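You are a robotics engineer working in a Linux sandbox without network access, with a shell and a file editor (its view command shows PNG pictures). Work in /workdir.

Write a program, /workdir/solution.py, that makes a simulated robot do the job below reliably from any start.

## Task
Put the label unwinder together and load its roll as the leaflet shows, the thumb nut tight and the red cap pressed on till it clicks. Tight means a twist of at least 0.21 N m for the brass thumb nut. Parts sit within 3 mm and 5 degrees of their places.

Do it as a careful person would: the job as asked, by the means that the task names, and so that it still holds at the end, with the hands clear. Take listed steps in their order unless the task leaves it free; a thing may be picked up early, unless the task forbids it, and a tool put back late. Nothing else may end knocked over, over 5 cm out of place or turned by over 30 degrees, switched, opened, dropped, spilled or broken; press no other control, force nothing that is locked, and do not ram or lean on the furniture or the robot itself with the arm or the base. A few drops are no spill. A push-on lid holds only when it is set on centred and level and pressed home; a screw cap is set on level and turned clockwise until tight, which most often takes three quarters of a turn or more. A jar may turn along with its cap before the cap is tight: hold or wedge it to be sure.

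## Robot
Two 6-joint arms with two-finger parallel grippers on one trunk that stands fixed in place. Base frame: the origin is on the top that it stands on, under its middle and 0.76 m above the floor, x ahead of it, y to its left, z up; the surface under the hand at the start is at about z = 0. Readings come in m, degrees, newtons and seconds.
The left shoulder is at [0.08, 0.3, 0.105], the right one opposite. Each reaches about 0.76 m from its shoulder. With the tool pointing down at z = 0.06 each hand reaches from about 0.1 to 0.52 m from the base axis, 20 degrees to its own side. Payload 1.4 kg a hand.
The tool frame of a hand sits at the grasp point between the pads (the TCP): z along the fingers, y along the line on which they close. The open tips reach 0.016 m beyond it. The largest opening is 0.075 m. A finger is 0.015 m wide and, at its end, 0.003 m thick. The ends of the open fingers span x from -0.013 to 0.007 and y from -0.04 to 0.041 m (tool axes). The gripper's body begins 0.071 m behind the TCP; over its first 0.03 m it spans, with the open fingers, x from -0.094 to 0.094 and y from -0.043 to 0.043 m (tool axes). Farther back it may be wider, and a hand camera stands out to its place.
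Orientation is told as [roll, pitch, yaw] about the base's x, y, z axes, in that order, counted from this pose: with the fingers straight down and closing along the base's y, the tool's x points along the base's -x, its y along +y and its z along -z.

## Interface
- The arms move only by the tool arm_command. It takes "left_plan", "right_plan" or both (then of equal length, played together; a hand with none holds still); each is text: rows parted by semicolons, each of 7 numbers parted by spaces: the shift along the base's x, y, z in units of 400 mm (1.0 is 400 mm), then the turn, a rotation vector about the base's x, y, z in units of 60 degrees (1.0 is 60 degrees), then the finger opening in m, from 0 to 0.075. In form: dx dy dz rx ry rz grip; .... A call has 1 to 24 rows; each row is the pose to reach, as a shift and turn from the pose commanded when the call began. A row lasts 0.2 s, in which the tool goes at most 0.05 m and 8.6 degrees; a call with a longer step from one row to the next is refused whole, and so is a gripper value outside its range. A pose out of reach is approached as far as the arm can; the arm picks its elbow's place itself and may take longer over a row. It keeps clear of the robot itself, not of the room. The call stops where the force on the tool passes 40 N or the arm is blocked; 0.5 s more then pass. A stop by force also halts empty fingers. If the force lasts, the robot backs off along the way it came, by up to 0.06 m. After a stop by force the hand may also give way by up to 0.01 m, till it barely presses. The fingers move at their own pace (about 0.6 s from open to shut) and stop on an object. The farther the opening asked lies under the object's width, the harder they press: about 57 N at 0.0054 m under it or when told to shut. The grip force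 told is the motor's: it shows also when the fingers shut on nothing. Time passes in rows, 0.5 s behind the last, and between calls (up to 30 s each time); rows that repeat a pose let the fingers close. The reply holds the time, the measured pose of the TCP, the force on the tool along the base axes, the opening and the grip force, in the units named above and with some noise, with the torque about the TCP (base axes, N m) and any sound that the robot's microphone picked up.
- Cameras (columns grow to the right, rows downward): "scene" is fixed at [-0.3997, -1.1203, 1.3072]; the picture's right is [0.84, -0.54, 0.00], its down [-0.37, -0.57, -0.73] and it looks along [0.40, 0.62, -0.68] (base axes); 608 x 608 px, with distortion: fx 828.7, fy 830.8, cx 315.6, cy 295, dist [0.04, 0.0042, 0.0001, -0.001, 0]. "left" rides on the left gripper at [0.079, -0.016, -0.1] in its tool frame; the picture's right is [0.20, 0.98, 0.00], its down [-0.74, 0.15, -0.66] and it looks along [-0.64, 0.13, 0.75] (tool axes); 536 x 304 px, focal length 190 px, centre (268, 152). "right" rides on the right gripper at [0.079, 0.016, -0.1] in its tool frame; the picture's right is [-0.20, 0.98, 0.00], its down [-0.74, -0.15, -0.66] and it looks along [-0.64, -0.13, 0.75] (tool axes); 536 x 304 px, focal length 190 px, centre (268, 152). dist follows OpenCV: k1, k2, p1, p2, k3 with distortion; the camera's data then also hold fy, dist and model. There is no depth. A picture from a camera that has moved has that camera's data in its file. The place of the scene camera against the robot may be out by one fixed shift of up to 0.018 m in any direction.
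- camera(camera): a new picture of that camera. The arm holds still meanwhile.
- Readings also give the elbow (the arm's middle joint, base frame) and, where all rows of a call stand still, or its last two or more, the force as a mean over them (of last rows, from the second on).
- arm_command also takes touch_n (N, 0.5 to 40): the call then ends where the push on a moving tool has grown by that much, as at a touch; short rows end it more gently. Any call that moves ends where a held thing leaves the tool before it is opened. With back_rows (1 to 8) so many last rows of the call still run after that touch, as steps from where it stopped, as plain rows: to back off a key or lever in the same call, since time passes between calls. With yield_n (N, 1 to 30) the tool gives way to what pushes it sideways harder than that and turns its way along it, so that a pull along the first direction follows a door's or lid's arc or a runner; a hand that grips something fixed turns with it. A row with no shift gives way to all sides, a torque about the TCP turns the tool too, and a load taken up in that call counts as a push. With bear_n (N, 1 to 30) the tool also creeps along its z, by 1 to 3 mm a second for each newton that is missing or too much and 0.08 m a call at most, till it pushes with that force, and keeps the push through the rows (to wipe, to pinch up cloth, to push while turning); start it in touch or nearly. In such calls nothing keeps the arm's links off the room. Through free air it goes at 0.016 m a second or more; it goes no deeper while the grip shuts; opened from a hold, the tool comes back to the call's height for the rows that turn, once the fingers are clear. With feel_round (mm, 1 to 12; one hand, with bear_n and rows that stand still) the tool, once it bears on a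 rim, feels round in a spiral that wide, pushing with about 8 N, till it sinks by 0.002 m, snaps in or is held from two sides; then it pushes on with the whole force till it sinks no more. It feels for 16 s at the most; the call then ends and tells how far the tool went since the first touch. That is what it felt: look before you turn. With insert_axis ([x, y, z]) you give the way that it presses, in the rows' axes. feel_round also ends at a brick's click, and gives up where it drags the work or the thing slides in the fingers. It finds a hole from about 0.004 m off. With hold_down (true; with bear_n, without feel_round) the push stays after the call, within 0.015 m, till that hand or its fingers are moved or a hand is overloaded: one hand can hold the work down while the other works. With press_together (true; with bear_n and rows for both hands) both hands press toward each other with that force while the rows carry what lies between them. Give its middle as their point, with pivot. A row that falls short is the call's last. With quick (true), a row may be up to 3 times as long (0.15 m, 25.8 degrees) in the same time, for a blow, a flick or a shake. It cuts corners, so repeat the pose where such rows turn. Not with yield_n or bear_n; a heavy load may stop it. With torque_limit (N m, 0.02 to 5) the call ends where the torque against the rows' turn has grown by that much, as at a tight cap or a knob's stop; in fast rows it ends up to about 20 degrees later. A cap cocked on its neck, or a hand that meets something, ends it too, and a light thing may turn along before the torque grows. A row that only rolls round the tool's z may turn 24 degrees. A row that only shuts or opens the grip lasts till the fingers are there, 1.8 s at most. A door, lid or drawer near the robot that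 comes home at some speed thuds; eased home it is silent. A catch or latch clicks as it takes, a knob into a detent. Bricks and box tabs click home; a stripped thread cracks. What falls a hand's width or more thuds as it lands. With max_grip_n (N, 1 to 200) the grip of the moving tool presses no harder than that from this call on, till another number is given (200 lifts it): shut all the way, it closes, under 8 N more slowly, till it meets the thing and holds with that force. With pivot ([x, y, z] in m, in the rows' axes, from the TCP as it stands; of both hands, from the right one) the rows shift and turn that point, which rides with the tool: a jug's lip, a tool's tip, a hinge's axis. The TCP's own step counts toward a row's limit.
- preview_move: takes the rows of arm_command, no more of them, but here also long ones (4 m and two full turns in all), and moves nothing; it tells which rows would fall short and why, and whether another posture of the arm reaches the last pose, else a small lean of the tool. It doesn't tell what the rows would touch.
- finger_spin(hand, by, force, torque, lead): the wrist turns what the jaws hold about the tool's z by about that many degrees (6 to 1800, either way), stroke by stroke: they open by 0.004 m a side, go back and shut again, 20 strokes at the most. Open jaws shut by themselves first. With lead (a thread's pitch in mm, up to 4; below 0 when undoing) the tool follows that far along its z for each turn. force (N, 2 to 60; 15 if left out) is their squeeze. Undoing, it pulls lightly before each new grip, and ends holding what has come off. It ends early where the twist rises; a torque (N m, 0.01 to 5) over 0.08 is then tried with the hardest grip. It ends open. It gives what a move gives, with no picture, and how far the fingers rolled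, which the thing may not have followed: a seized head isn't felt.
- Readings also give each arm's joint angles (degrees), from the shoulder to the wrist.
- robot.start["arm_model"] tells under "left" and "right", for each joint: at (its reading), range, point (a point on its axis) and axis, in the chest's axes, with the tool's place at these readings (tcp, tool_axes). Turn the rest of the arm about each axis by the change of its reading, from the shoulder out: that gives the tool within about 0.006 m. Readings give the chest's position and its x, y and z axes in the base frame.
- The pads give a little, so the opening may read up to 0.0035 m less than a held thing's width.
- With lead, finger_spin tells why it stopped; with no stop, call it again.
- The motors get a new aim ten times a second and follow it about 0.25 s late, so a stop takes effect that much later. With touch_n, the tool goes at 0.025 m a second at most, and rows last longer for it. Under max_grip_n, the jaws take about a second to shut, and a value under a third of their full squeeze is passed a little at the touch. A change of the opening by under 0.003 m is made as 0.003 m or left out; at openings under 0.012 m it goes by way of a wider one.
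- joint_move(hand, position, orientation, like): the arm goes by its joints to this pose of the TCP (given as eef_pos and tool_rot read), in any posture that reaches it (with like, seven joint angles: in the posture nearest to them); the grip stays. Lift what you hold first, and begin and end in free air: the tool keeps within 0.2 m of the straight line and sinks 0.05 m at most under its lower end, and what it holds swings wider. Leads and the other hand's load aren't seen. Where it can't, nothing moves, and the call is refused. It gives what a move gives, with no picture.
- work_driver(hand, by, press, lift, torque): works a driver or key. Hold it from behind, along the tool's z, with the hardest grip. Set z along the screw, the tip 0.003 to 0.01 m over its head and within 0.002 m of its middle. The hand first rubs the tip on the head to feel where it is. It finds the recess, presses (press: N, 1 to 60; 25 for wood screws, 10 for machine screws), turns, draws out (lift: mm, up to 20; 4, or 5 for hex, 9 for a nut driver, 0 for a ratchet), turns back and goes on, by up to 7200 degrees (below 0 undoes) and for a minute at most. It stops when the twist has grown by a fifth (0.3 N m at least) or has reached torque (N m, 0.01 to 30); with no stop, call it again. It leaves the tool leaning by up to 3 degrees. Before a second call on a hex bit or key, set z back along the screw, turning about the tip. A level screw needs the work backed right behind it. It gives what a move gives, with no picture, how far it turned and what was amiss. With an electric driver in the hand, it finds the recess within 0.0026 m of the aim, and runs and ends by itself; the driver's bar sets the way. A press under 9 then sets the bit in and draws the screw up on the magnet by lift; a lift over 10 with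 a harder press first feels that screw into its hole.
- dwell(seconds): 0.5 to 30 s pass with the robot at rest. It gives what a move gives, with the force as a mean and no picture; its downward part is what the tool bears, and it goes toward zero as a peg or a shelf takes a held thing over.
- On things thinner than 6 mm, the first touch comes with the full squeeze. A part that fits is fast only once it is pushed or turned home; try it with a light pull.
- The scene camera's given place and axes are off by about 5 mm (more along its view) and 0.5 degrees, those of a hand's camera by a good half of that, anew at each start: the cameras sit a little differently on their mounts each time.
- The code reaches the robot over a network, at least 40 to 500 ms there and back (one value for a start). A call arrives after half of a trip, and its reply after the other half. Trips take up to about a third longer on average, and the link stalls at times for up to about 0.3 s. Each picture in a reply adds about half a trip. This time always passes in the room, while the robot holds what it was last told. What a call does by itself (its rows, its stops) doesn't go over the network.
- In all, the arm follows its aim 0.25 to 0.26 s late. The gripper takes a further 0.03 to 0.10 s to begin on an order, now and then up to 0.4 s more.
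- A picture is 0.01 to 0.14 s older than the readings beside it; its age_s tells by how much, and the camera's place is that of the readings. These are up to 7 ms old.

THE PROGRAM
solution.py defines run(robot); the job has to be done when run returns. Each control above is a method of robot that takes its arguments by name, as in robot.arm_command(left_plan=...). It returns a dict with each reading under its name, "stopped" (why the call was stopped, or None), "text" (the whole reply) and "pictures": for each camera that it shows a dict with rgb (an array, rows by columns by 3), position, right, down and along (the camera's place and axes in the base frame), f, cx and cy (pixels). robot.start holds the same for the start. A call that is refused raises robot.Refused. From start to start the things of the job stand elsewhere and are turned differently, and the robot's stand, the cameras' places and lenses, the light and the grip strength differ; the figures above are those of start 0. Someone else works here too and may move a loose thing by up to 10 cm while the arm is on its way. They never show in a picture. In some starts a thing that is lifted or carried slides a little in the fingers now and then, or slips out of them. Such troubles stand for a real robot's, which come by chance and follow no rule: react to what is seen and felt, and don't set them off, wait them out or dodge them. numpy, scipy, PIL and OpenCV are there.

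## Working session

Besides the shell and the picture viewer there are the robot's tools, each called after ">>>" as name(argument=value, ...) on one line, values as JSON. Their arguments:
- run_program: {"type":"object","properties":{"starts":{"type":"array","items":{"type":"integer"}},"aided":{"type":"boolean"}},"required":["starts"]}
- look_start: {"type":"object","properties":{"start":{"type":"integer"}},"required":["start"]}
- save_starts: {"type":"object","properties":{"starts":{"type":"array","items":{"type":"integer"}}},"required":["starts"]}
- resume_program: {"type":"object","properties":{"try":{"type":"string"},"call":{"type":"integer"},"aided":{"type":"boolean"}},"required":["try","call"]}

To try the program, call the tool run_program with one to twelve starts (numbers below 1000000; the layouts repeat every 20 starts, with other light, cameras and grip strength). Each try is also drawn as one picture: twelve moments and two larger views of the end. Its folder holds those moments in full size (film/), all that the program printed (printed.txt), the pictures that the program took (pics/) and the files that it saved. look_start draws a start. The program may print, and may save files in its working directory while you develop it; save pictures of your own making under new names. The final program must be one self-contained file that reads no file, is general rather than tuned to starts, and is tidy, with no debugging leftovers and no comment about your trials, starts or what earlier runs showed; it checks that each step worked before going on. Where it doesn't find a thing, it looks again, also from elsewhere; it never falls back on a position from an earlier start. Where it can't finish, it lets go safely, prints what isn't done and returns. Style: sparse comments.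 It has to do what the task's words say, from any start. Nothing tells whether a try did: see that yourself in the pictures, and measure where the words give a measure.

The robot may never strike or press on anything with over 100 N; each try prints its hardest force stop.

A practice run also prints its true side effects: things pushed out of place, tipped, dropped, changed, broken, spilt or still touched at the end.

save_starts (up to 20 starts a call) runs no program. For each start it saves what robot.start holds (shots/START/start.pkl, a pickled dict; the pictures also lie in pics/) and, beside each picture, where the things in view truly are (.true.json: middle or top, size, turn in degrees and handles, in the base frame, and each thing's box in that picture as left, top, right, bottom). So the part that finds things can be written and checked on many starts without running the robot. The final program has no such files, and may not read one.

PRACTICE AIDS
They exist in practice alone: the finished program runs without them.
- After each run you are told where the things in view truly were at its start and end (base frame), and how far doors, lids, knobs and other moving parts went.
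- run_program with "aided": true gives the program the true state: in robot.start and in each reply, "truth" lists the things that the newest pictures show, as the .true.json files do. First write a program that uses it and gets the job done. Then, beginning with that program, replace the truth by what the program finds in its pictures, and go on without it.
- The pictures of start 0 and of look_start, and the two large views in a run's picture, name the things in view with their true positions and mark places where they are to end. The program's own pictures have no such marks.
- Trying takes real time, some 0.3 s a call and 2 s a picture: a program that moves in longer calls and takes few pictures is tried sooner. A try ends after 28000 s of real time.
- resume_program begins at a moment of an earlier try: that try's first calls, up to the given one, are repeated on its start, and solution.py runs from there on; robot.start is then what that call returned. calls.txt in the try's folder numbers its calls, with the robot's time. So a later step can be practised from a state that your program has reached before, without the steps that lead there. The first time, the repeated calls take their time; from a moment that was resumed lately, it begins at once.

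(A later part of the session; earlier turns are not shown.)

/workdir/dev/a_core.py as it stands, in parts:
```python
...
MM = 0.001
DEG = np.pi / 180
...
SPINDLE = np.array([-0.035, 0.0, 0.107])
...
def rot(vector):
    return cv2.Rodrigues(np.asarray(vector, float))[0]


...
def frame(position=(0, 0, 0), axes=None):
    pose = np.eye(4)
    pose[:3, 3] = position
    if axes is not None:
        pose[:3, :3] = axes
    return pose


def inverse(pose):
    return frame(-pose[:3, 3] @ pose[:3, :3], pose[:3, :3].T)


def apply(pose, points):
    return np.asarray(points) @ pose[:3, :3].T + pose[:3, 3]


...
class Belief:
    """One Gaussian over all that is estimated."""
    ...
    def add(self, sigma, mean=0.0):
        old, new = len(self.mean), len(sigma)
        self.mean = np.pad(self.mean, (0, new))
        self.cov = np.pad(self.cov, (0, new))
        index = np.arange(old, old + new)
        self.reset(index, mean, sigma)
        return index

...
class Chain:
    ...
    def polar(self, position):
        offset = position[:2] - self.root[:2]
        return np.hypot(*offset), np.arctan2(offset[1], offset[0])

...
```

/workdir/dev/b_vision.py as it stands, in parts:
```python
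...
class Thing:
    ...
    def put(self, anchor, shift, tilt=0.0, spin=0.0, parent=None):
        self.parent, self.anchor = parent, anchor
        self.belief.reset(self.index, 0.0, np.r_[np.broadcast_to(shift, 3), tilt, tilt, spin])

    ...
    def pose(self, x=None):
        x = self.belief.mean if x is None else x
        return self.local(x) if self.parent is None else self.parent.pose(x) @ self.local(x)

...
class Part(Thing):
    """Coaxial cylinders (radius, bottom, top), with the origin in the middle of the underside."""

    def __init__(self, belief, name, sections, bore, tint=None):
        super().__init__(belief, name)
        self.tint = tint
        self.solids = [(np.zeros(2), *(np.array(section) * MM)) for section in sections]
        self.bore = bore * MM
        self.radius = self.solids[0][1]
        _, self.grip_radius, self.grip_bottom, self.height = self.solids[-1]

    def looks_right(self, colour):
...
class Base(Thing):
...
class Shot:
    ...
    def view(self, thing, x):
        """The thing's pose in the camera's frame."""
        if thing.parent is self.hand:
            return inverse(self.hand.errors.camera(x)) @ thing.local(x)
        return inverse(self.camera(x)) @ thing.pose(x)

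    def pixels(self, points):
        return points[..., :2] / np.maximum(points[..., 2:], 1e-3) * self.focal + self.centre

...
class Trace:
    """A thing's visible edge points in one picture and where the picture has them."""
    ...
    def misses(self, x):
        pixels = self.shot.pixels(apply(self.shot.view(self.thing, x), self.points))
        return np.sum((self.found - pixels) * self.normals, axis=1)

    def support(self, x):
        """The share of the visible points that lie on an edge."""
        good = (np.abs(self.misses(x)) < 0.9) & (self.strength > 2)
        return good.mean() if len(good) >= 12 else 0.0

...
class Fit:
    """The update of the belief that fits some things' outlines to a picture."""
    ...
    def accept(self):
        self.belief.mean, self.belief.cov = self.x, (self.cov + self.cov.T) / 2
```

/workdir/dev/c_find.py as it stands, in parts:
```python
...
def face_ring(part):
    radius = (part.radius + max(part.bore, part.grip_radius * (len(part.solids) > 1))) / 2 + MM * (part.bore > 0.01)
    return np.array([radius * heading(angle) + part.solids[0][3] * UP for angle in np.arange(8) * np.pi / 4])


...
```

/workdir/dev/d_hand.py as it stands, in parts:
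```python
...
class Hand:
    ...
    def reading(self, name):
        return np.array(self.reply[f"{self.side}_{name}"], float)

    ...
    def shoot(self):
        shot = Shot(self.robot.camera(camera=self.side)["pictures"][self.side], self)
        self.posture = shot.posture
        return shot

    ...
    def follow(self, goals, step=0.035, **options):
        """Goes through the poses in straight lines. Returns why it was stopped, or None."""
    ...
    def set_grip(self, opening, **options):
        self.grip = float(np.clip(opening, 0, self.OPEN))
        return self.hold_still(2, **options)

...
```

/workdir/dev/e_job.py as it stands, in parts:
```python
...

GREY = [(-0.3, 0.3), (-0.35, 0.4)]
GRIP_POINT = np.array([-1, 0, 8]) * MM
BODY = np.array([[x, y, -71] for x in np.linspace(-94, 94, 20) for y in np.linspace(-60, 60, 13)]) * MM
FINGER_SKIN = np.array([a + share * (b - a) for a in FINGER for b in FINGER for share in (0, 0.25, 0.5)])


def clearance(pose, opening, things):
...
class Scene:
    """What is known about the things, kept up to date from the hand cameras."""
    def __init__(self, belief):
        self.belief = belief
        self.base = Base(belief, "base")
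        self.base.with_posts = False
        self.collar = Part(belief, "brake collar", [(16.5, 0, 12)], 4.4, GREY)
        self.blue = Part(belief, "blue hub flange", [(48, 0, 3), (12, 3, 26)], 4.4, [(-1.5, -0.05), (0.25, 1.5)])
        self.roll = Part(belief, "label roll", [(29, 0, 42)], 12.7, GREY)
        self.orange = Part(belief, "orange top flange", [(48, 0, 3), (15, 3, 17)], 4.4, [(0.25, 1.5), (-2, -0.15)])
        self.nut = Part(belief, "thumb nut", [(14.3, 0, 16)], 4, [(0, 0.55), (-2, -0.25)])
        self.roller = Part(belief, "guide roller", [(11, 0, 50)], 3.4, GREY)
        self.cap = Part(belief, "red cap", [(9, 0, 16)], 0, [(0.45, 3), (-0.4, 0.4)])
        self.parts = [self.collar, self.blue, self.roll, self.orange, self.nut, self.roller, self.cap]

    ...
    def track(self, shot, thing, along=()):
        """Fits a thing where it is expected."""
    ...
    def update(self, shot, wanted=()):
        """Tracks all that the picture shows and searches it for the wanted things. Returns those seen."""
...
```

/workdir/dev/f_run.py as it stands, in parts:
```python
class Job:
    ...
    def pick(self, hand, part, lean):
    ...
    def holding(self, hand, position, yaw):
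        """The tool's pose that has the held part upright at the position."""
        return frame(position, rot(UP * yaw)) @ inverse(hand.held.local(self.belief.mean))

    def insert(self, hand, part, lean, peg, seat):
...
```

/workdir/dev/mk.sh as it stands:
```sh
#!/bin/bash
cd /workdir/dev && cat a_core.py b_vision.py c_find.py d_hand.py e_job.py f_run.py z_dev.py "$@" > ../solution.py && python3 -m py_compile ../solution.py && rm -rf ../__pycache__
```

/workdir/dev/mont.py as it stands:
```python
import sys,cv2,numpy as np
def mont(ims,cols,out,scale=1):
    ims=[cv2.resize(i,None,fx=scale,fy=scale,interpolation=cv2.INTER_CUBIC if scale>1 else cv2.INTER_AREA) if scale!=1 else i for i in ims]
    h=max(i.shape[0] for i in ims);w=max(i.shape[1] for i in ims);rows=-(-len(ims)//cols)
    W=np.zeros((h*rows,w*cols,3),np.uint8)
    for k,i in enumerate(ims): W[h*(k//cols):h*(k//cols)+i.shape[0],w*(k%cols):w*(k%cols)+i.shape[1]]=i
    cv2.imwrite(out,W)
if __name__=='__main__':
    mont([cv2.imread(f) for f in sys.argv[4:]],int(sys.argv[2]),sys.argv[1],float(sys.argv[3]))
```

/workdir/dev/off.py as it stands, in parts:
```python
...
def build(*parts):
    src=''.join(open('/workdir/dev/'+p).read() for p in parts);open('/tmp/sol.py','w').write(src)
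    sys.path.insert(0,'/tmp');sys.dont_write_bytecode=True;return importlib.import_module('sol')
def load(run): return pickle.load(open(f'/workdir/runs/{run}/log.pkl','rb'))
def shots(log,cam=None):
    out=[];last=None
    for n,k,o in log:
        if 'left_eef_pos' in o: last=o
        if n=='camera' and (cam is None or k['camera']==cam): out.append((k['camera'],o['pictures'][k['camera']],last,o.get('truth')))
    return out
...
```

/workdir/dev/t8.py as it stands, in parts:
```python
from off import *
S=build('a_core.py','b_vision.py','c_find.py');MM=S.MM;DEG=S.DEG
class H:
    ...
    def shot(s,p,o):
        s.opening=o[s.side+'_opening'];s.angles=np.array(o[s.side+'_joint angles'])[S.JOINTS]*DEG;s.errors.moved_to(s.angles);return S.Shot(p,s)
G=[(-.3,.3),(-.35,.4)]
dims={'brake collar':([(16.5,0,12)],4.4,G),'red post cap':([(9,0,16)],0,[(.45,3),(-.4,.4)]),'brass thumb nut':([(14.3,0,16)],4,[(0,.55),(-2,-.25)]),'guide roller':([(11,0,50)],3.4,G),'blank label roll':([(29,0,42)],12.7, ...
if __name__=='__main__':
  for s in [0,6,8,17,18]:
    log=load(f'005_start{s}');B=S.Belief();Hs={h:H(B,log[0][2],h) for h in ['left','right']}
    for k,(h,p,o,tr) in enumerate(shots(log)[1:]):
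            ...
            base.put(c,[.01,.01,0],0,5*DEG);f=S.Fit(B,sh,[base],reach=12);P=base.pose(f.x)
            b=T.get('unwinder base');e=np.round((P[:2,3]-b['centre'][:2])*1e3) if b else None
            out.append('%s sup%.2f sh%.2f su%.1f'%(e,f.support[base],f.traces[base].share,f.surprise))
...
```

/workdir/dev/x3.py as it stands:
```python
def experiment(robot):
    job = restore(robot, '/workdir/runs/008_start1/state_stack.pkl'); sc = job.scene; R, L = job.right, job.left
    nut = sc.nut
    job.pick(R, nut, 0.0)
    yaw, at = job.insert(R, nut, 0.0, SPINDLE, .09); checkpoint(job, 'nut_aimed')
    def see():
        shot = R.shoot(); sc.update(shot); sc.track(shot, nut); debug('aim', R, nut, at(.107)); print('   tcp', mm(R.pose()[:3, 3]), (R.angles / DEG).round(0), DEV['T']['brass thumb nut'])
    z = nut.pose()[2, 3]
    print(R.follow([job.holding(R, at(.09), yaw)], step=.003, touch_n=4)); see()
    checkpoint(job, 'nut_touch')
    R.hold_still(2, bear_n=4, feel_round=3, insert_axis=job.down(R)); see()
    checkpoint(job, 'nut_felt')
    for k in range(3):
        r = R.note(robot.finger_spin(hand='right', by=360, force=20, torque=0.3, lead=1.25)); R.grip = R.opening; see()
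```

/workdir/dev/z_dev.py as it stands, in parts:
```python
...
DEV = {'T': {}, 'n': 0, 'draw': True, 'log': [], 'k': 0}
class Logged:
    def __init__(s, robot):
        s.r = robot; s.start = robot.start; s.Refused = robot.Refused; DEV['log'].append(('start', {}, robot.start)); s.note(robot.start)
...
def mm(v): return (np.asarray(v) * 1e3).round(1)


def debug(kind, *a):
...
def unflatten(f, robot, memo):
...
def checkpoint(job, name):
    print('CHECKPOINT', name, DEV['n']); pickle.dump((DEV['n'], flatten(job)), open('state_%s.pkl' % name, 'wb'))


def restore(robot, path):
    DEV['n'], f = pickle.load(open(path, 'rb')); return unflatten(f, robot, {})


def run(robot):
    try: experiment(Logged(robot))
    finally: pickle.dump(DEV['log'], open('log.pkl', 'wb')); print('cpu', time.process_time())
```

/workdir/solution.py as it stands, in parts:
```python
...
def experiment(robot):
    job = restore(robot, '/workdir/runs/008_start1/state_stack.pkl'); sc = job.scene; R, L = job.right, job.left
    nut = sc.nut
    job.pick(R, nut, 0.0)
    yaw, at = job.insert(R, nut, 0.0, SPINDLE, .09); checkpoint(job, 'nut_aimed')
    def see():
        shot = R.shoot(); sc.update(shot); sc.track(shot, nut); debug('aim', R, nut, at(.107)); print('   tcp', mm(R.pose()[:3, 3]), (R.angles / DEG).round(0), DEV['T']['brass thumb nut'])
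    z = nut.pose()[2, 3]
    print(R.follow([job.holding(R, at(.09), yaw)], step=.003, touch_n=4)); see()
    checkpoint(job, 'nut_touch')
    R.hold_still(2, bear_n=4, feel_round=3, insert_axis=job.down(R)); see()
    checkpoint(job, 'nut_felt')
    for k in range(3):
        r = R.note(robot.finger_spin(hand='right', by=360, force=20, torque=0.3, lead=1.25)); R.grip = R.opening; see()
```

```bash
cd /workdir/runs/009_start1 && grep -E "aim|seat|held|grasp|arm_command|FAIL|CHECK|tcp|nut OK" printed.txt | cut -c1-260 | head -50; ls pics; python3 - <<'E'
import cv2,glob,sys,pickle
sys.path.insert(0,'/workdir/dev')
from mont import mont
log=pickle.load(open('log.pkl','rb'))
print([o for n,k,o in log if n=='finger_spin'][0]['text'])
fs=sorted(glob.glob('pics/*right.png'))
mont([(255*(cv2.imread(f)[60:220,190:350]/255)**.7).astype('uint8') for f in fs[2:5]+fs[-6:]],3,'/tmp/m.png',3.2)
E
```

```text
#164 track thumb nut OK sup 0.74 sh 1.00 su 2.1 re 2.5 [ 323.3 -360.3    5.1] true [0.33, -0.36, 0.012]
#166 track thumb nut OK sup 0.68 sh 1.00 su 2.2 re 2.5 [ 323.2 -360.6    4.8] true [0.33, -0.36, 0.012]
#168 track thumb nut OK sup 0.60 sh 1.00 su 2.4 re 2.5 [ 323.3 -360.4    4.8] true [0.33, -0.36, 0.012]
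#168 grasp miss (tool) [ 0.4  0.3 -0. ] [-0.1 -0.   0. ] F [0.1 0.2 0. ]
#169 arm_command {'max_grip_n': 30} t 272.1 F [-0.5, 0.6, 0.1] M [-0.01, -0.02, -0.02] op 0.0281 27.1 STOP None []
#171 track thumb nut OK sup 0.72 sh 0.96 su 2.8 re 6.5 [ 325.2 -362.1    2.5] true [0.33, -0.361, 0.012]
#171 held thumb nut [-4.5 -1.  18.9] dx [ 2.5 -1.  -2. ] [-0.   0.4  0. ] op 0.0281 26.4 F [ 0.5 -0.1  0.1]
#174 track thumb nut OK sup 0.60 sh 0.96 su 1.9 re 2.5 [ 326.  -362.8   61.3] true [0.331, -0.361, 0.071]
#174 held thumb nut [-5.1 -1.2 19.6] dx [ 3.1 -1.2 -2.6] [-0.5  0.7  0. ] op 0.0281 26.4 F [-1.9  0.2 -1.7]
#176 track thumb nut OK sup 0.62 sh 0.96 su 0.8 re 2.5 [235.6  13.7 130. ] true [0.246, 0.007, 0.141]
#176 aim thumb nut [-0.7  0.3 23. ] tilt [ 0.7 -1.1] F [-1.  -1.5 -2. ] op 0.0281
#178 track thumb nut OK sup 0.67 sh 0.96 su 0.7 re 2.5 [236.   13.7 115.1] true [0.246, 0.007, 0.126]
#178 aim thumb nut [-0.2  0.3  8.1] tilt [-0.1 -0.2] F [ 0.2  1.  -0.6] op 0.0281
#180 track thumb nut OK sup 0.61 sh 0.96 su 0.3 re 2.5 [235.9  12.7 110.6] true [0.246, 0.007, 0.122]
#180 aim thumb nut [-0.3 -0.7  3.6] tilt [0.2 0.3] F [-0.9 -2.1 -1.5] op 0.0281
#182 track thumb nut OK sup 0.64 sh 0.96 su 0.3 re 2.5 [236.7  14.2 109.2] true [0.246, 0.008, 0.12]
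#182 aim thumb nut [0.6 0.8 2.2] tilt [-0.1  0.1] F [1.7 3.9 0.8] op 0.0281
CHECKPOINT nut_aimed 182
#183 arm_command {'touch_n': 4} t 288.6 F [-0.8, 0.5, 2.9] M [0.0, 0.02, 0.03] op 0.0281 26.5 STOP stopped in row 4 (right hand): the force on the tool changed by as much as was asked; the commanded pose now lies on the row's line, as far along as the tool got
#184 track thumb nut FAIL sup 0.56 sh 0.96 su 0.7 re 2.5 [236.3  13.4 103.3] true [0.246, 0.007, 0.114]
#184 aim thumb nut [ 0.2 -0.2 -3.6] tilt [-0.1  0. ] F [-0.8  0.5  2.9] op 0.0281
   tcp [238.4   8.1 123. ] [ 64.  24.  74.  80.  88. -58.] {'name': 'brass thumb nut', 'centre': [0.246, 0.007, 0.114], 'size': [0.029, 0.029, 0.016], 'yaw': 57.0, 'tilt': 1, 'foot_top_z': [0.106, 0.123]}
CHECKPOINT nut_touch 184
#185 arm_command {'bear_n': 4, 'feel_round': 3, 'insert_axis': [0.0, 0.042, -0.999]} t 306.4 F [0.8, 0.0, 5.4] M [-0.02, 0.07, -0.01] op 0.0281 26.5 STOP None ['the right tool went since the first touch: [0.0001, 0.0001, 0.0]']
#186 track thumb nut OK sup 0.62 sh 0.96 su 0.6 re 2.5 [237.3  13.5 103.1] true [0.246, 0.007, 0.114]
#186 aim thumb nut [ 1.2  0.1 -3.9] tilt [-1.2 -0.8] F [0.8 0.  5.4] op 0.0281
   tcp [239.1   8.  122.6] [ 65.  23.  76.  79.  89. -57.] {'name': 'brass thumb nut', 'centre': [0.246, 0.007, 0.114], 'size': [0.029, 0.029, 0.016], 'yaw': 57.0, 'tilt': 1, 'foot_top_z': [0.106, 0.123]}
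CHECKPOINT nut_felt 186
#188 track thumb nut FAIL sup 0.18 sh 0.58 su 0.4 re 2.5 [240.8   7.6  79.3] true [0.244, 0.011, 0.103]
#188 aim thumb nut [  4.7  -5.8 -27.7] tilt [ 3.  -0.9] F [-0.7 -0.5 -0.2] op 0.0749
   tcp [238.4  12.1  99. ] [52. 17. 90. 72. 87. 98.] {'name': 'brass thumb nut', 'centre': [0.244, 0.011, 0.103], 'size': [0.029, 0.029, 0.016], 'yaw': -101.0, 'tilt': 0, 'foot_top_z': [0.095, 0.111]}
#190 track thumb nut FAIL sup 0.23 sh 0.58 su 0.3 re 2.5 [240.9   8.9  77.4] true [0.244, 0.011, 0.103]
#190 aim thumb nut [  4.8  -4.6 -29.6] tilt [ 2.8 -1.3] F [ 1.  -0.1 -0.5] op 0.0749
   tcp [238.5  13.1  97.1] [52. 17. 90. 71. 87. 97.] {'name': 'brass thumb nut', 'centre': [0.244, 0.011, 0.103], 'size': [0.029, 0.029, 0.016], 'yaw': -101.0, 'tilt': 0, 'foot_top_z': [0.095, 0.111]}
#192 track thumb nut FAIL sup 0.19 sh 0.59 su 0.3 re 2.5 [242.1   8.5  75.4] true [0.244, 0.011, 0.103]
#192 aim thumb nut [  5.9  -5.  -31.5] tilt [ 3.2 -1.2] F [-0.4  0.3 -0.5] op 0.0746
   tcp [239.6  12.7  95.2] [52. 18. 90. 71. 87. 96.] {'name': 'brass thumb nut', 'centre': [0.244, 0.011, 0.103], 'size': [0.029, 0.029, 0.016], 'yaw': -101.0, 'tilt': 0, 'foot_top_z': [0.095, 0.111]}
191_right.json
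191_right.png
193_right.json
193_right.png
196_right.json
196_right.png
199_right.json
199_right.png
202_right.json
202_right.png
204_right.json
204_right.png
207_right.json
207_right.png
209_right.json
209_right.png
211_right.json
211_right.png
213_right.json
213_right.png
216_right.json
216_right.png
219_right.json
219_right.png
222_right.json
222_right.png
225_right.json
225_right.png
t: 369.9
left_eef_pos: [0.2471, 0.2921, 0.1748]
left_tool_rot: [-2.5, -11.4, 1.0]
left_ft_force: [-0.2, 0.8, 0.4]
left_mean force: [0.0, 0.13, -0.06]
left_wrist_torque: [0.0, 0.01, -0.04]
left_opening: 0.052
left_finger_force: 0.0
left_joint angles: [0.1, -18.0, 0.0, 107.4, 79.2, 87.7, 1.1]
left_elbow: [-0.002, 0.3001, 0.3558]
right_eef_pos: [0.2438, 0.0163, 0.1059]
right_tool_rot: [1.2, 3.2, -45.9]
right_ft_force: [-0.7, -0.5, -0.2]
right_mean force: [-0.38, -0.22, -0.38]
right_wrist_torque: [-0.03, 0.0, 0.0]
right_opening: 0.0749
right_finger_force: 0.0
right_joint angles: [51.6, 17.2, 0.0, 89.8, 71.5, 87.0, 97.6]
right_elbow: [0.121, -0.223, 0.357]
chest position: [-0.0002, 0.0002, 0.105]
chest axes: [[1.0, 0.0, 0.0], [0.0, 1.0, 0.0], [0.0, 0.0, 1.0]]
fingers rolled: 240.0
strokes: 4
```

View /tmp/m.png

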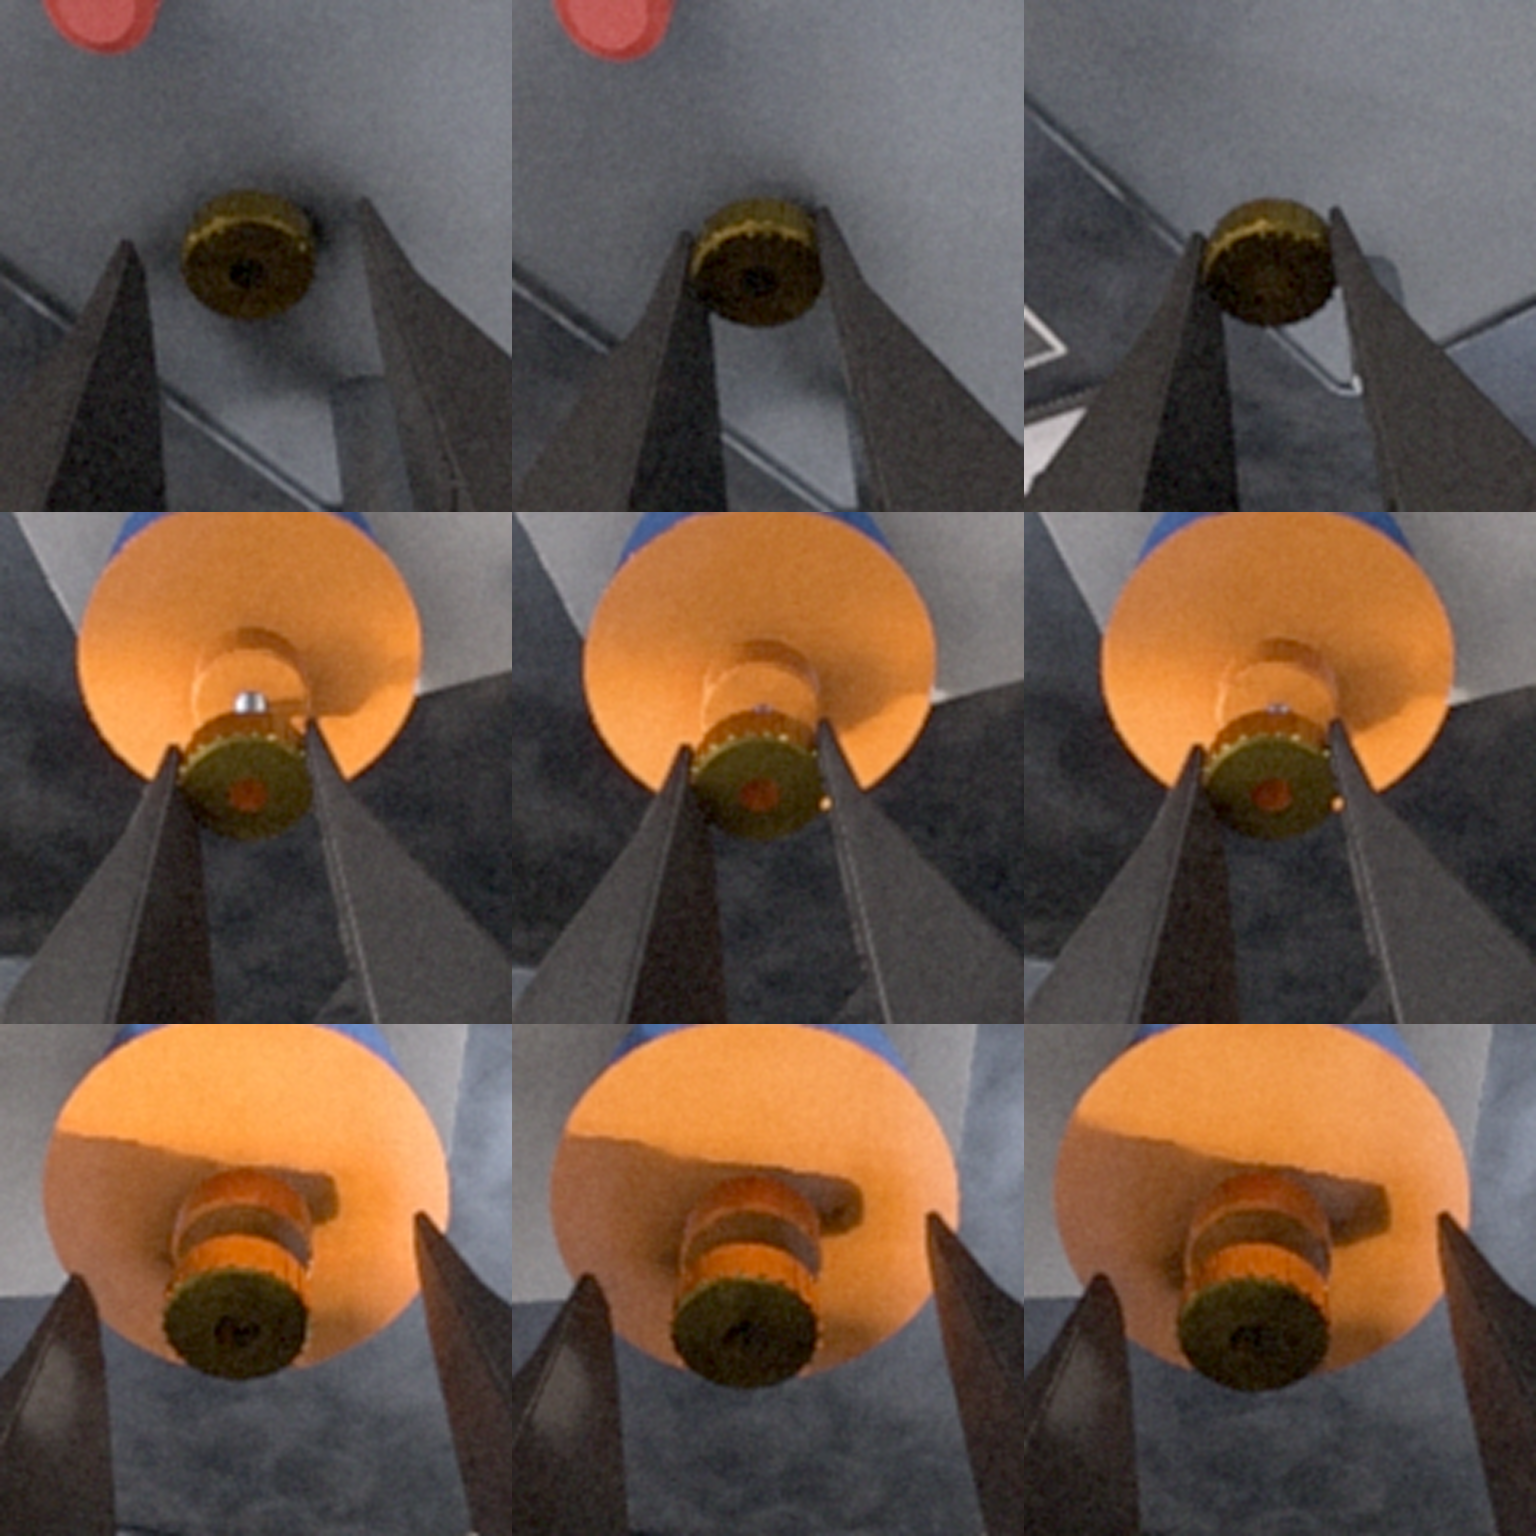

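```bash
cd /workdir/dev && ls ../runs/008_start1/pics | head -8 && head -5 ../runs/008_start1/calls.txt && cat > dimfit.py <<'E'
from off import *
import glob
from scipy.optimize import minimize
S=build('a_core.py','b_vision.py','c_find.py');MM=S.MM;DEG=S.DEG
from t8 import H,G
def full(run):
    log=load(run);fs=[f for f in sorted(glob.glob(f'/workdir/runs/{run}/pics/*.png')) if not os.path.basename(f).startswith('000')]
    cams=[(k,o) for n,k,o in log if n=='camera']
    if 'rgb' not in list(cams[0][1]['pictures'].values())[0]:
        for (k,o),f in zip(cams,fs[-len(cams):]): o['pictures'][k['camera']]['rgb']=cv2.imread(f)[:,:,::-1]
    return log
D={'brake collar':([(16.5,0,12)],4.4,G),'blank label roll':([(29,0,42)],12.7,G),'blue hub flange':([(48,0,3),(12,3,24),(10,24,26)],4.4,G),'orange top flange':([(48,0,3),(16,3,17)],4.4,G),'guide roller':([(10.7,0,50)],3.4,G),
'red post cap':([(9,0,13),(6.3,13,16)],0,G),'brass thumb nut':([(14.2,6,16)],4,G)}
def collect(run):
    log=full(run);B=S.Belief();Hs={h:H(B,log[0][2],h) for h in ['left','right']}
    base=S.Base(B,'base');base.with_posts=False;parts={n:S.Part(B,n,*d) for n,d in D.items()};TT={}
    SS=[s for s in shots(log) if s[0]!='scene'];SS=SS[2:] if run.startswith('005') else SS
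    for s in SS[::-1]: TT.update({t['name']:t for t in s[3]})
    b=TT['unwinder base'];base.put(S.frame([*b['centre'][:2],0],S.rot([0,0,b['yaw']*DEG])),[.0004,.0004,0],0,.3*DEG)
    for n,P in parts.items(): P.put(S.frame([*TT[n]['centre'][:2],.004]),[.0004,.0004,0])
    seen=set();rec=[]
    for h,p,o,tr in SS:
        sh=Hs[h].shot(p,o);now={t['name']:t for t in tr};vis=[]
        if S.Trace(sh,base,[],B.mean,2).share>.6 and np.linalg.norm(sh.view(base,B.mean)[:3,3])<.45:
            f=S.Fit(B,sh,[base],reach=20 if h not in seen else 6)
            if f.support[base]>.9: f.accept();seen.add(h)
        for n,P in parts.items():
            if n not in now or np.abs(np.array(now[n]['centre'])-TT[n]['centre']).max()>.0005 or h not in seen: continue
            if np.linalg.norm(sh.view(P,B.mean)[:3,3])>.3 or S.Trace(sh,P,[],B.mean,2).share<.7: continue
            f=S.Fit(B,sh,[P],list(parts.values()),reach=5)
            if f.support[P]>.6 and f.surprise<5: f.accept();vis.append(P)
        rec+= [(sh,P,B.mean.copy()) for P in vis]
    return rec
if __name__=='__main__':
    rec=sum((collect(r) for r in ['008_start1']+[f'005_start{s}' for s in [0,6,8,17,18]]),[])
    for n in D:
        R=[r for r in rec if r[1].name==n];st={}
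        ims=[]
        for sh,P,x in R:
            t=S.Trace(sh,P,[P],x,2);m=t.misses(x);V=sh.view(P,x);d=np.linalg.norm(V[:3,3])
            out=np.sign(np.sum((sh.pixels(S.apply(V,t.points*[1.01,1.01,1]))-sh.pixels(S.apply(V,t.points)))*t.normals,1))
            eye=S.inverse(V)[:3,3]
            for g in np.unique(t.group):
                k=(t.group==g)&(t.strength>2.5)
                if k.sum()<3: continue
                p=t.points[t.group==g];r=np.hypot(*p[0,:2]);key=(round(r*1e3,1),'side' if np.ptp(p[:,2])>1e-4 else ('z%.0f '%(p[0,2]*1e3))+('all' if r<=P.bore+1e-4 else 'near' if (p[:,:2].mean(0)@eye[:2])>0 else 'far'))
                st.setdefault(key,[]).append((np.median((m*out)[k])*V[2,3]/190*1e3,k.sum()/len(p),np.median(t.strength[t.group==g])))
        print(n,len(R))
        for k,v in st.items(): v=np.array(v);print('   ',k,'out %.2f +- %.2f mm  found %.2f strength %.1f'%(np.median(v[:,0]),v[:,0].std(),v[:,1].mean(),np.median(v[:,2])))
E
python3 dimfit.py
```

```text
000_left.json
000_left.png
000_right.json
000_right.png
000_scene.json
000_scene.png
005_right.json
005_right.png
1 2.3 s arm_command
2 4.6 s arm_command
3 7.0 s arm_command
4 7.2 s camera
5 9.5 s arm_command
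brake collar 15
    (np.float64(16.5), 'z12 far') out 0.34 +- 0.23 mm  found 0.98 strength 11.5
    (np.float64(16.5), 'z12 near') out 0.03 +- 0.25 mm  found 0.99 strength 22.2
    (np.float64(16.5), 'z0 near') out 0.28 +- 0.35 mm  found 1.00 strength 20.2
    (np.float64(16.5), 'side') out 0.68 +- 0.72 mm  found 1.00 strength 11.6
    (np.float64(4.4), 'z12 all') out -0.32 +- 0.21 mm  found 1.00 strength 30.2
blank label roll 15
    (np.float64(29.0), 'z42 far') out -0.00 +- 0.17 mm  found 1.00 strength 68.8
    (np.float64(29.0), 'z42 near') out 0.19 +- 0.23 mm  found 1.00 strength 51.4
    (np.float64(29.0), 'z0 near') out 0.19 +- 0.19 mm  found 0.99 strength 12.4
    (np.float64(29.0), 'side') out -0.01 +- 0.43 mm  found 0.98 strength 11.1
    (np.float64(12.7), 'z42 all') out -0.17 +- 0.32 mm  found 1.00 strength 46.9
blue hub flange 11
    (np.float64(48.0), 'z3 far') out 0.08 +- 0.09 mm  found 1.00 strength 12.1
    (np.float64(48.0), 'z3 near') out -0.03 +- 0.14 mm  found 1.00 strength 21.1
    (np.float64(12.0), 'z24 far') out 0.14 +- 0.22 mm  found 0.96 strength 12.0
    (np.float64(12.0), 'z24 near') out 0.61 +- 0.87 mm  found 0.95 strength 8.6
    (np.float64(12.0), 'z3 near') out 0.16 +- 0.09 mm  found 0.96 strength 15.8
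    (np.float64(12.0), 'side') out 0.04 +- 0.55 mm  found 0.95 strength 17.2
    (np.float64(10.0), 'z26 far') out -0.05 +- 0.37 mm  found 0.95 strength 10.8
    (np.float64(10.0), 'z26 near') out 0.24 +- 0.13 mm  found 0.95 strength 17.5
    (np.float64(4.4), 'z26 all') out -0.27 +- 0.19 mm  found 1.00 strength 39.0
orange top flange 11
    (np.float64(48.0), 'z3 far') out 0.12 +- 0.08 mm  found 1.00 strength 25.6
    (np.float64(48.0), 'z3 near') out 0.07 +- 0.10 mm  found 1.00 strength 32.6
    (np.float64(16.0), 'z17 far') out -0.87 +- 0.30 mm  found 0.82 strength 5.5
    (np.float64(16.0), 'z17 near') out -0.52 +- 0.57 mm  found 1.00 strength 23.7
    (np.float64(16.0), 'z3 near') out -0.12 +- 0.18 mm  found 0.95 strength 24.8
    (np.float64(16.0), 'side') out 0.01 +- 0.55 mm  found 1.00 strength 20.8
    (np.float64(4.4), 'z17 all') out -0.32 +- 0.23 mm  found 1.00 strength 47.6
guide roller 12
    (np.float64(10.7), 'z50 far') out 0.02 +- 0.15 mm  found 0.98 strength 29.6
    (np.float64(10.7), 'z50 near') out 0.02 +- 0.62 mm  found 0.98 strength 24.7
    (np.float64(10.7), 'z0 near') out 0.28 +- 0.10 mm  found 0.94 strength 10.6
    (np.float64(10.7), 'side') out 0.23 +- 0.14 mm  found 0.92 strength 11.0
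    (np.float64(3.4), 'z50 all') out -0.46 +- 0.15 mm  found 1.00 strength 38.1
red post cap 22
    (np.float64(9.0), 'z13 far') out -0.08 +- 0.11 mm  found 1.00 strength 14.9
    (np.float64(9.0), 'z13 near') out 0.17 +- 0.13 mm  found 1.00 strength 15.2
    (np.float64(9.0), 'z0 near') out -0.20 +- 0.14 mm  found 1.00 strength 13.6
    (np.float64(9.0), 'side') out -0.12 +- 0.17 mm  found 1.00 strength 12.2
    (np.float64(6.3), 'z16 far') out -0.02 +- 0.48 mm  found 1.00 strength 14.8
    (np.float64(6.3), 'z16 near') out -0.27 +- 0.13 mm  found 0.96 strength 7.9
brass thumb nut 23
    (np.float64(14.2), 'z16 far') out -0.20 +- 0.11 mm  found 1.00 strength 14.7
    (np.float64(14.2), 'z16 near') out -0.08 +- 0.47 mm  found 1.00 strength 17.4
    (np.float64(14.2), 'z6 near') out 0.60 +- 0.15 mm  found 1.00 strength 12.3
    (np.float64(14.2), 'side') out -0.19 +- 0.72 mm  found 1.00 strength 15.9
    (np.float64(4.0), 'z16 all') out -0.16 +- 0.21 mm  found 1.00 strength 30.0
```

```bash
cd /workdir/dev && python3 - <<'E'
s=open('b_vision.py').read()
s=s.replace('''    def __init__(self, belief, name, sections, bore, tint=None):''','''    def __init__(self, belief, name, sections, bore, tint, gripped=0, grip_bottom=0):''')
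s=s.replace('''        self.radius = self.solids[0][1]
        _, self.grip_radius, self.grip_bottom, self.height = self.solids[-1]
''','''        self.radius, self.height = self.solids[0][1], self.solids[-1][3]
        self.grip_radius, self.grip_bottom = self.solids[gripped][1], grip_bottom * MM
''')
open('b_vision.py','w').write(s)
s=open('c_find.py').read()
s=s.replace('''    radius = (part.radius + max(part.bore, part.grip_radius * (len(part.solids) > 1))) / 2 + MM * (part.bore > 0.01)
''','''    inner = part.solids[1][1] if len(part.solids) > 1 else part.bore * 1.15
    radius = (part.radius + inner) / 2
''')
open('c_find.py','w').write(s)
s=open('e_job.py').read()
a=s.index('        self.collar = Part');b=s.index('        self.parts = [')
s=s[:a]+'''        self.collar = Part(belief, "brake collar", [(16.7, 0, 12)], 4.1, GREY)
        self.blue = Part(belief, "blue hub flange", [(48, 0, 3), (12.1, 3, 24), (10.1, 24, 26)], 4.1, BLUE, 1, 3)
        self.roll = Part(belief, "label roll", [(29.1, 0, 42)], 12.6, GREY)
        self.orange = Part(belief, "orange top flange", [(48, 0, 3), (15.7, 3, 16.5)], 4.1, ORANGE, 1, 3)
        self.nut = Part(belief, "thumb nut", [(14.1, 5, 16)], 3.9, BRASS, 0, 0.5)
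        self.roller = Part(belief, "guide roller", [(10.9, 0, 50)], 3, GREY)
        self.cap = Part(belief, "red cap", [(8.9, 0, 13), (6.1, 13, 16)], 0, RED)
'''+s[b:]
s=s.replace('''GREY = [(-0.3, 0.3), (-0.35, 0.4)]
''','''GREY = [(-0.3, 0.3), (-0.35, 0.4)]
BLUE = [(-1.5, -0.05), (0.25, 1.5)]
ORANGE = [(0.25, 1.5), (-2, -0.15)]
BRASS = [(0, 0.55), (-2, -0.25)]
RED = [(0.45, 3), (-0.4, 0.4)]
''')
open('e_job.py','w').write(s)
s=open('z_dev.py').read()
s=s.replace('''return unflatten(f, robot, {})
''','''job = unflatten(f, robot, {})
    for old, new in zip(job.scene.parts, Scene(Belief()).parts):
        old.__dict__.update({k: v for k, v in new.__dict__.items() if k not in ('belief', 'index', 'parent', 'anchor')})
    return job
''')
open('z_dev.py','w').write(s)
E
cat > x3.py <<'E'


def experiment(robot):
    job = restore(robot, '/workdir/runs/008_start1/state_stack.pkl'); sc = job.scene; R, L = job.right, job.left
    nut = sc.nut; nut.put(nut.anchor, [.005, .005, .001])
    job.pick(R, nut, 5 * DEG)
    yaw, at = job.insert(R, nut, 5 * DEG, SPINDLE, .09); checkpoint(job, 'nut_aimed')
    def see():
        shot = R.shoot(); sc.update(shot); sc.track(shot, nut); debug('aim', R, nut, at(0)); t = DEV['T']['brass thumb nut']
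        print('   tcp', mm(R.pose()[:3, 3]), (R.angles / DEG).round(0), t['foot_top_z'], t['yaw'], t['tilt'], 'base', DEV['T']['unwinder base']['yaw'], 'M', R.reading('wrist_torque'))
    R.follow([job.holding(R, at(.085), yaw)], step=.003, touch_n=4); see()
    checkpoint(job, 'nut_touch')
    bearing = R.chain.polar(at(0))[1]
    z = nut.pose()[2, 3]
    for k in range(12):
        yaws = np.linspace(yaw, bearing - 60 * DEG, 8)[1:]
        stopped = R.follow([job.holding(R, at(z - .0005 * (i + 1) / 7), y) for i, y in enumerate(yaws)], torque_limit=.2); see()
        z = nut.pose()[2, 3]
        if stopped: break
        R.set_grip(.04); yaw = bearing + 60 * DEG
        R.follow([job.holding(R, at(z), y) for y in np.linspace(bearing - 60 * DEG, yaw, 8)[1:]])
        checkpoint(job, 'stroke%d' % k)
        R.set_grip(0, max_grip_n=25)
E
./mk.sh x3.py
```

```text
(no output)
```

>>> resume_program(try="008_start1", call=162, aided=true)

```text
start 1: the program ran to its end; ended at 452 s after 82 calls; force stops 0; side effects: unwinder nut is still touched; picture: runs/010_start1/film.png
truly, at the start (base frame, m): unwinder base middle [0.215, -0.009, 0.053], turned -145.0 degrees; brake collar middle [0.288, -0.288, 0.01], turned -77.0 degrees; blue hub flange middle [0.31, 0.357, 0.017], turned -84.0 degrees; blank label roll middle [0.376, -0.272, 0.025], turned -77.0 degrees; orange top flange middle [0.437, 0.369, 0.013], turned -84.0 degrees; guide roller middle [0.401, -0.354, 0.029], turned -77.0 degrees; brass thumb nut middle [0.33, -0.36, 0.012], turned -77.0 degrees; red post cap middle [0.27, -0.359, 0.012], turned -77.0 degrees; flange tray middle [0.374, 0.363, 0.005], turned -84.0 degrees; unwinder parts tray middle [0.332, -0.324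, 0.01], turned -77.0 degrees; status card middle [0.438, -0.535, 0.033], turned -90.0 degrees; done sign stand middle [0.499, -0.535, 0.026], turned -90.0 degrees; in-progress sign stand middle [0.299, -0.535, 0.026], turned -90.0 degrees; left end divider middle [0.495, 0.544, 0.045], turned -91.0 degrees; status card middle [0.652, 0.429, 0.033], turned -91.0 degrees; status card middle [0.238, -0.535, 0.033], turned -90.0 degrees
truly, at the end (base frame, m): unwinder base middle [0.215, -0.009, 0.053], turned -145.0 degrees; blue hub flange middle [0.244, 0.011, 0.039], turned -160.0 degrees; orange top flange middle [0.244, 0.01, 0.079], turned -153.0 degrees; guide roller middle [0.401, -0.354, 0.029], turned -77.0 degrees; brass thumb nut middle [0.244, 0.011, 0.1], turned 139.0 degrees; red post cap middle [0.27, -0.359, 0.012], turned -77.0 degrees; flange tray middle [0.374, 0.363, 0.005], turned -84.0 degrees; label unwinder leaflet middle [0.574, 0.041, 0.133], turned -88.0 degrees; unwinder parts tray middle [0.332, -0.324, 0.01], turned -77.0 degrees; left end divider middle [0.495, 0.544, 0.045], turned -91.0 degrees
3 STOP None []
#226 track base OK sup 1.00 sh 0.38 su 1.7 re 2.5 [209.1  -7.5   0. ] true [0.215, -0.009, 0.053]
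#226 track thumb nut FAIL sup 0.35 sh 0.95 su 0.2 re 2.5 [238.9  11.9 100.6] true [0.244, 0.011, 0.102]
#226 aim thumb nut [  1.3  -1.  100.6] tilt [-0.1  1.1] F [2.  0.6 0.8] op 0.0276
   tcp [234.7  13.1 118.7] [57. 22. 77. 76. 95. 55.] [0.094, 0.11] 134.0 0 base -145.0 M [ 0.09 -0.01  0.07]
CHECKPOINT stroke8 228
#229 arm_command {'max_grip_n': 25} t 411.9 F [0.8, 0.6, 0.2] M [0.0, -0.01, -0.06] op 0.0276 20.8 STOP None []
#230 arm_command {'torque_limit': 0.2} t 416.9 F [2.6, 0.7, 2.5] M [0.08, 0.03, 0.05] op 0.0276 21.6 STOP None []
#231 track base OK sup 1.00 sh 0.38 su 1.4 re 2.5 [209.2  -7.5   0. ] true [0.215, -0.009, 0.053]
#231 track thumb nut FAIL sup 0.38 sh 0.95 su 0.2 re 2.5 [236.7  11.9 103. ] true [0.244, 0.011, 0.101]
#231 aim thumb nut [ -0.9  -0.9 103. ] tilt [-0.4  0.2] F [2.6 0.7 2.5] op 0.0276
   tcp [232.4  12.9 121.1] [57. 21. 78. 76. 94. 55.] [0.093, 0.109] 16.0 0 base -145.0 M [0.08 0.03 0.05]
CHECKPOINT stroke9 233
#234 arm_command {'max_grip_n': 25} t 425.4 F [1.9, 2.2, 2.1] M [-0.01, 0.0, -0.03] op 0.0276 21.9 STOP None []
#235 arm_command {'torque_limit': 0.2} t 430.3 F [-0.8, -2.4, -1.0] M [0.13, -0.06, 0.05] op 0.0276 21.5 STOP None []
#236 track base OK sup 1.00 sh 0.40 su 1.9 re 2.5 [209.2  -7.5   0. ] true [0.215, -0.009, 0.053]
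#236 track thumb nut FAIL sup 0.31 sh 0.95 su 0.5 re 2.5 [235.2  11.6 100.4] true [0.244, 0.011, 0.101]
#236 aim thumb nut [ -2.3  -1.3 100.3] tilt [0.6 1.3] F [-0.8 -2.4 -1. ] op 0.0276
   tcp [231.4  12.9 118.5] [57. 23. 77. 77. 94. 54.] [0.093, 0.109] -102.0 0 base -145.0 M [ 0.13 -0.06  0.05]
CHECKPOINT stroke10 238
#239 arm_command {'max_grip_n': 25} t 438.8 F [0.4, -0.6, 0.1] M [0.0, -0.05, -0.03] op 0.0276 21.5 STOP None []
#240 arm_command {'torque_limit': 0.2} t 443.7 F [-2.6, -2.9, -0.1] M [0.02, -0.05, 0.08] op 0.0273 20.5 STOP None []
#241 track base OK sup 1.00 sh 0.41 su 1.8 re 2.5 [209.2  -7.5   0. ] true [0.215, -0.009, 0.053]
#241 track thumb nut FAIL sup 0.30 sh 0.94 su 0.5 re 2.5 [233.8  11.6 100.7] true [0.244, 0.011, 0.1]
#241 aim thumb nut [ -3.8  -1.3 100.6] tilt [0.6 1.2] F [-2.6 -2.9 -0.1] op 0.0273
   tcp [229.9  12.8 118.8] [57. 22. 77. 77. 94. 55.] [0.092, 0.108] 139.0 0 base -145.0 M [ 0.02 -0.05  0.08]
CHECKPOINT stroke11 243
#244 arm_command {'max_grip_n': 25} t 452.0 F [-0.8, -0.1, -0.4] M [-0.02, 0.02, -0.02] op 0.0276 20.6 STOP None []
cpu 3.833380905
```

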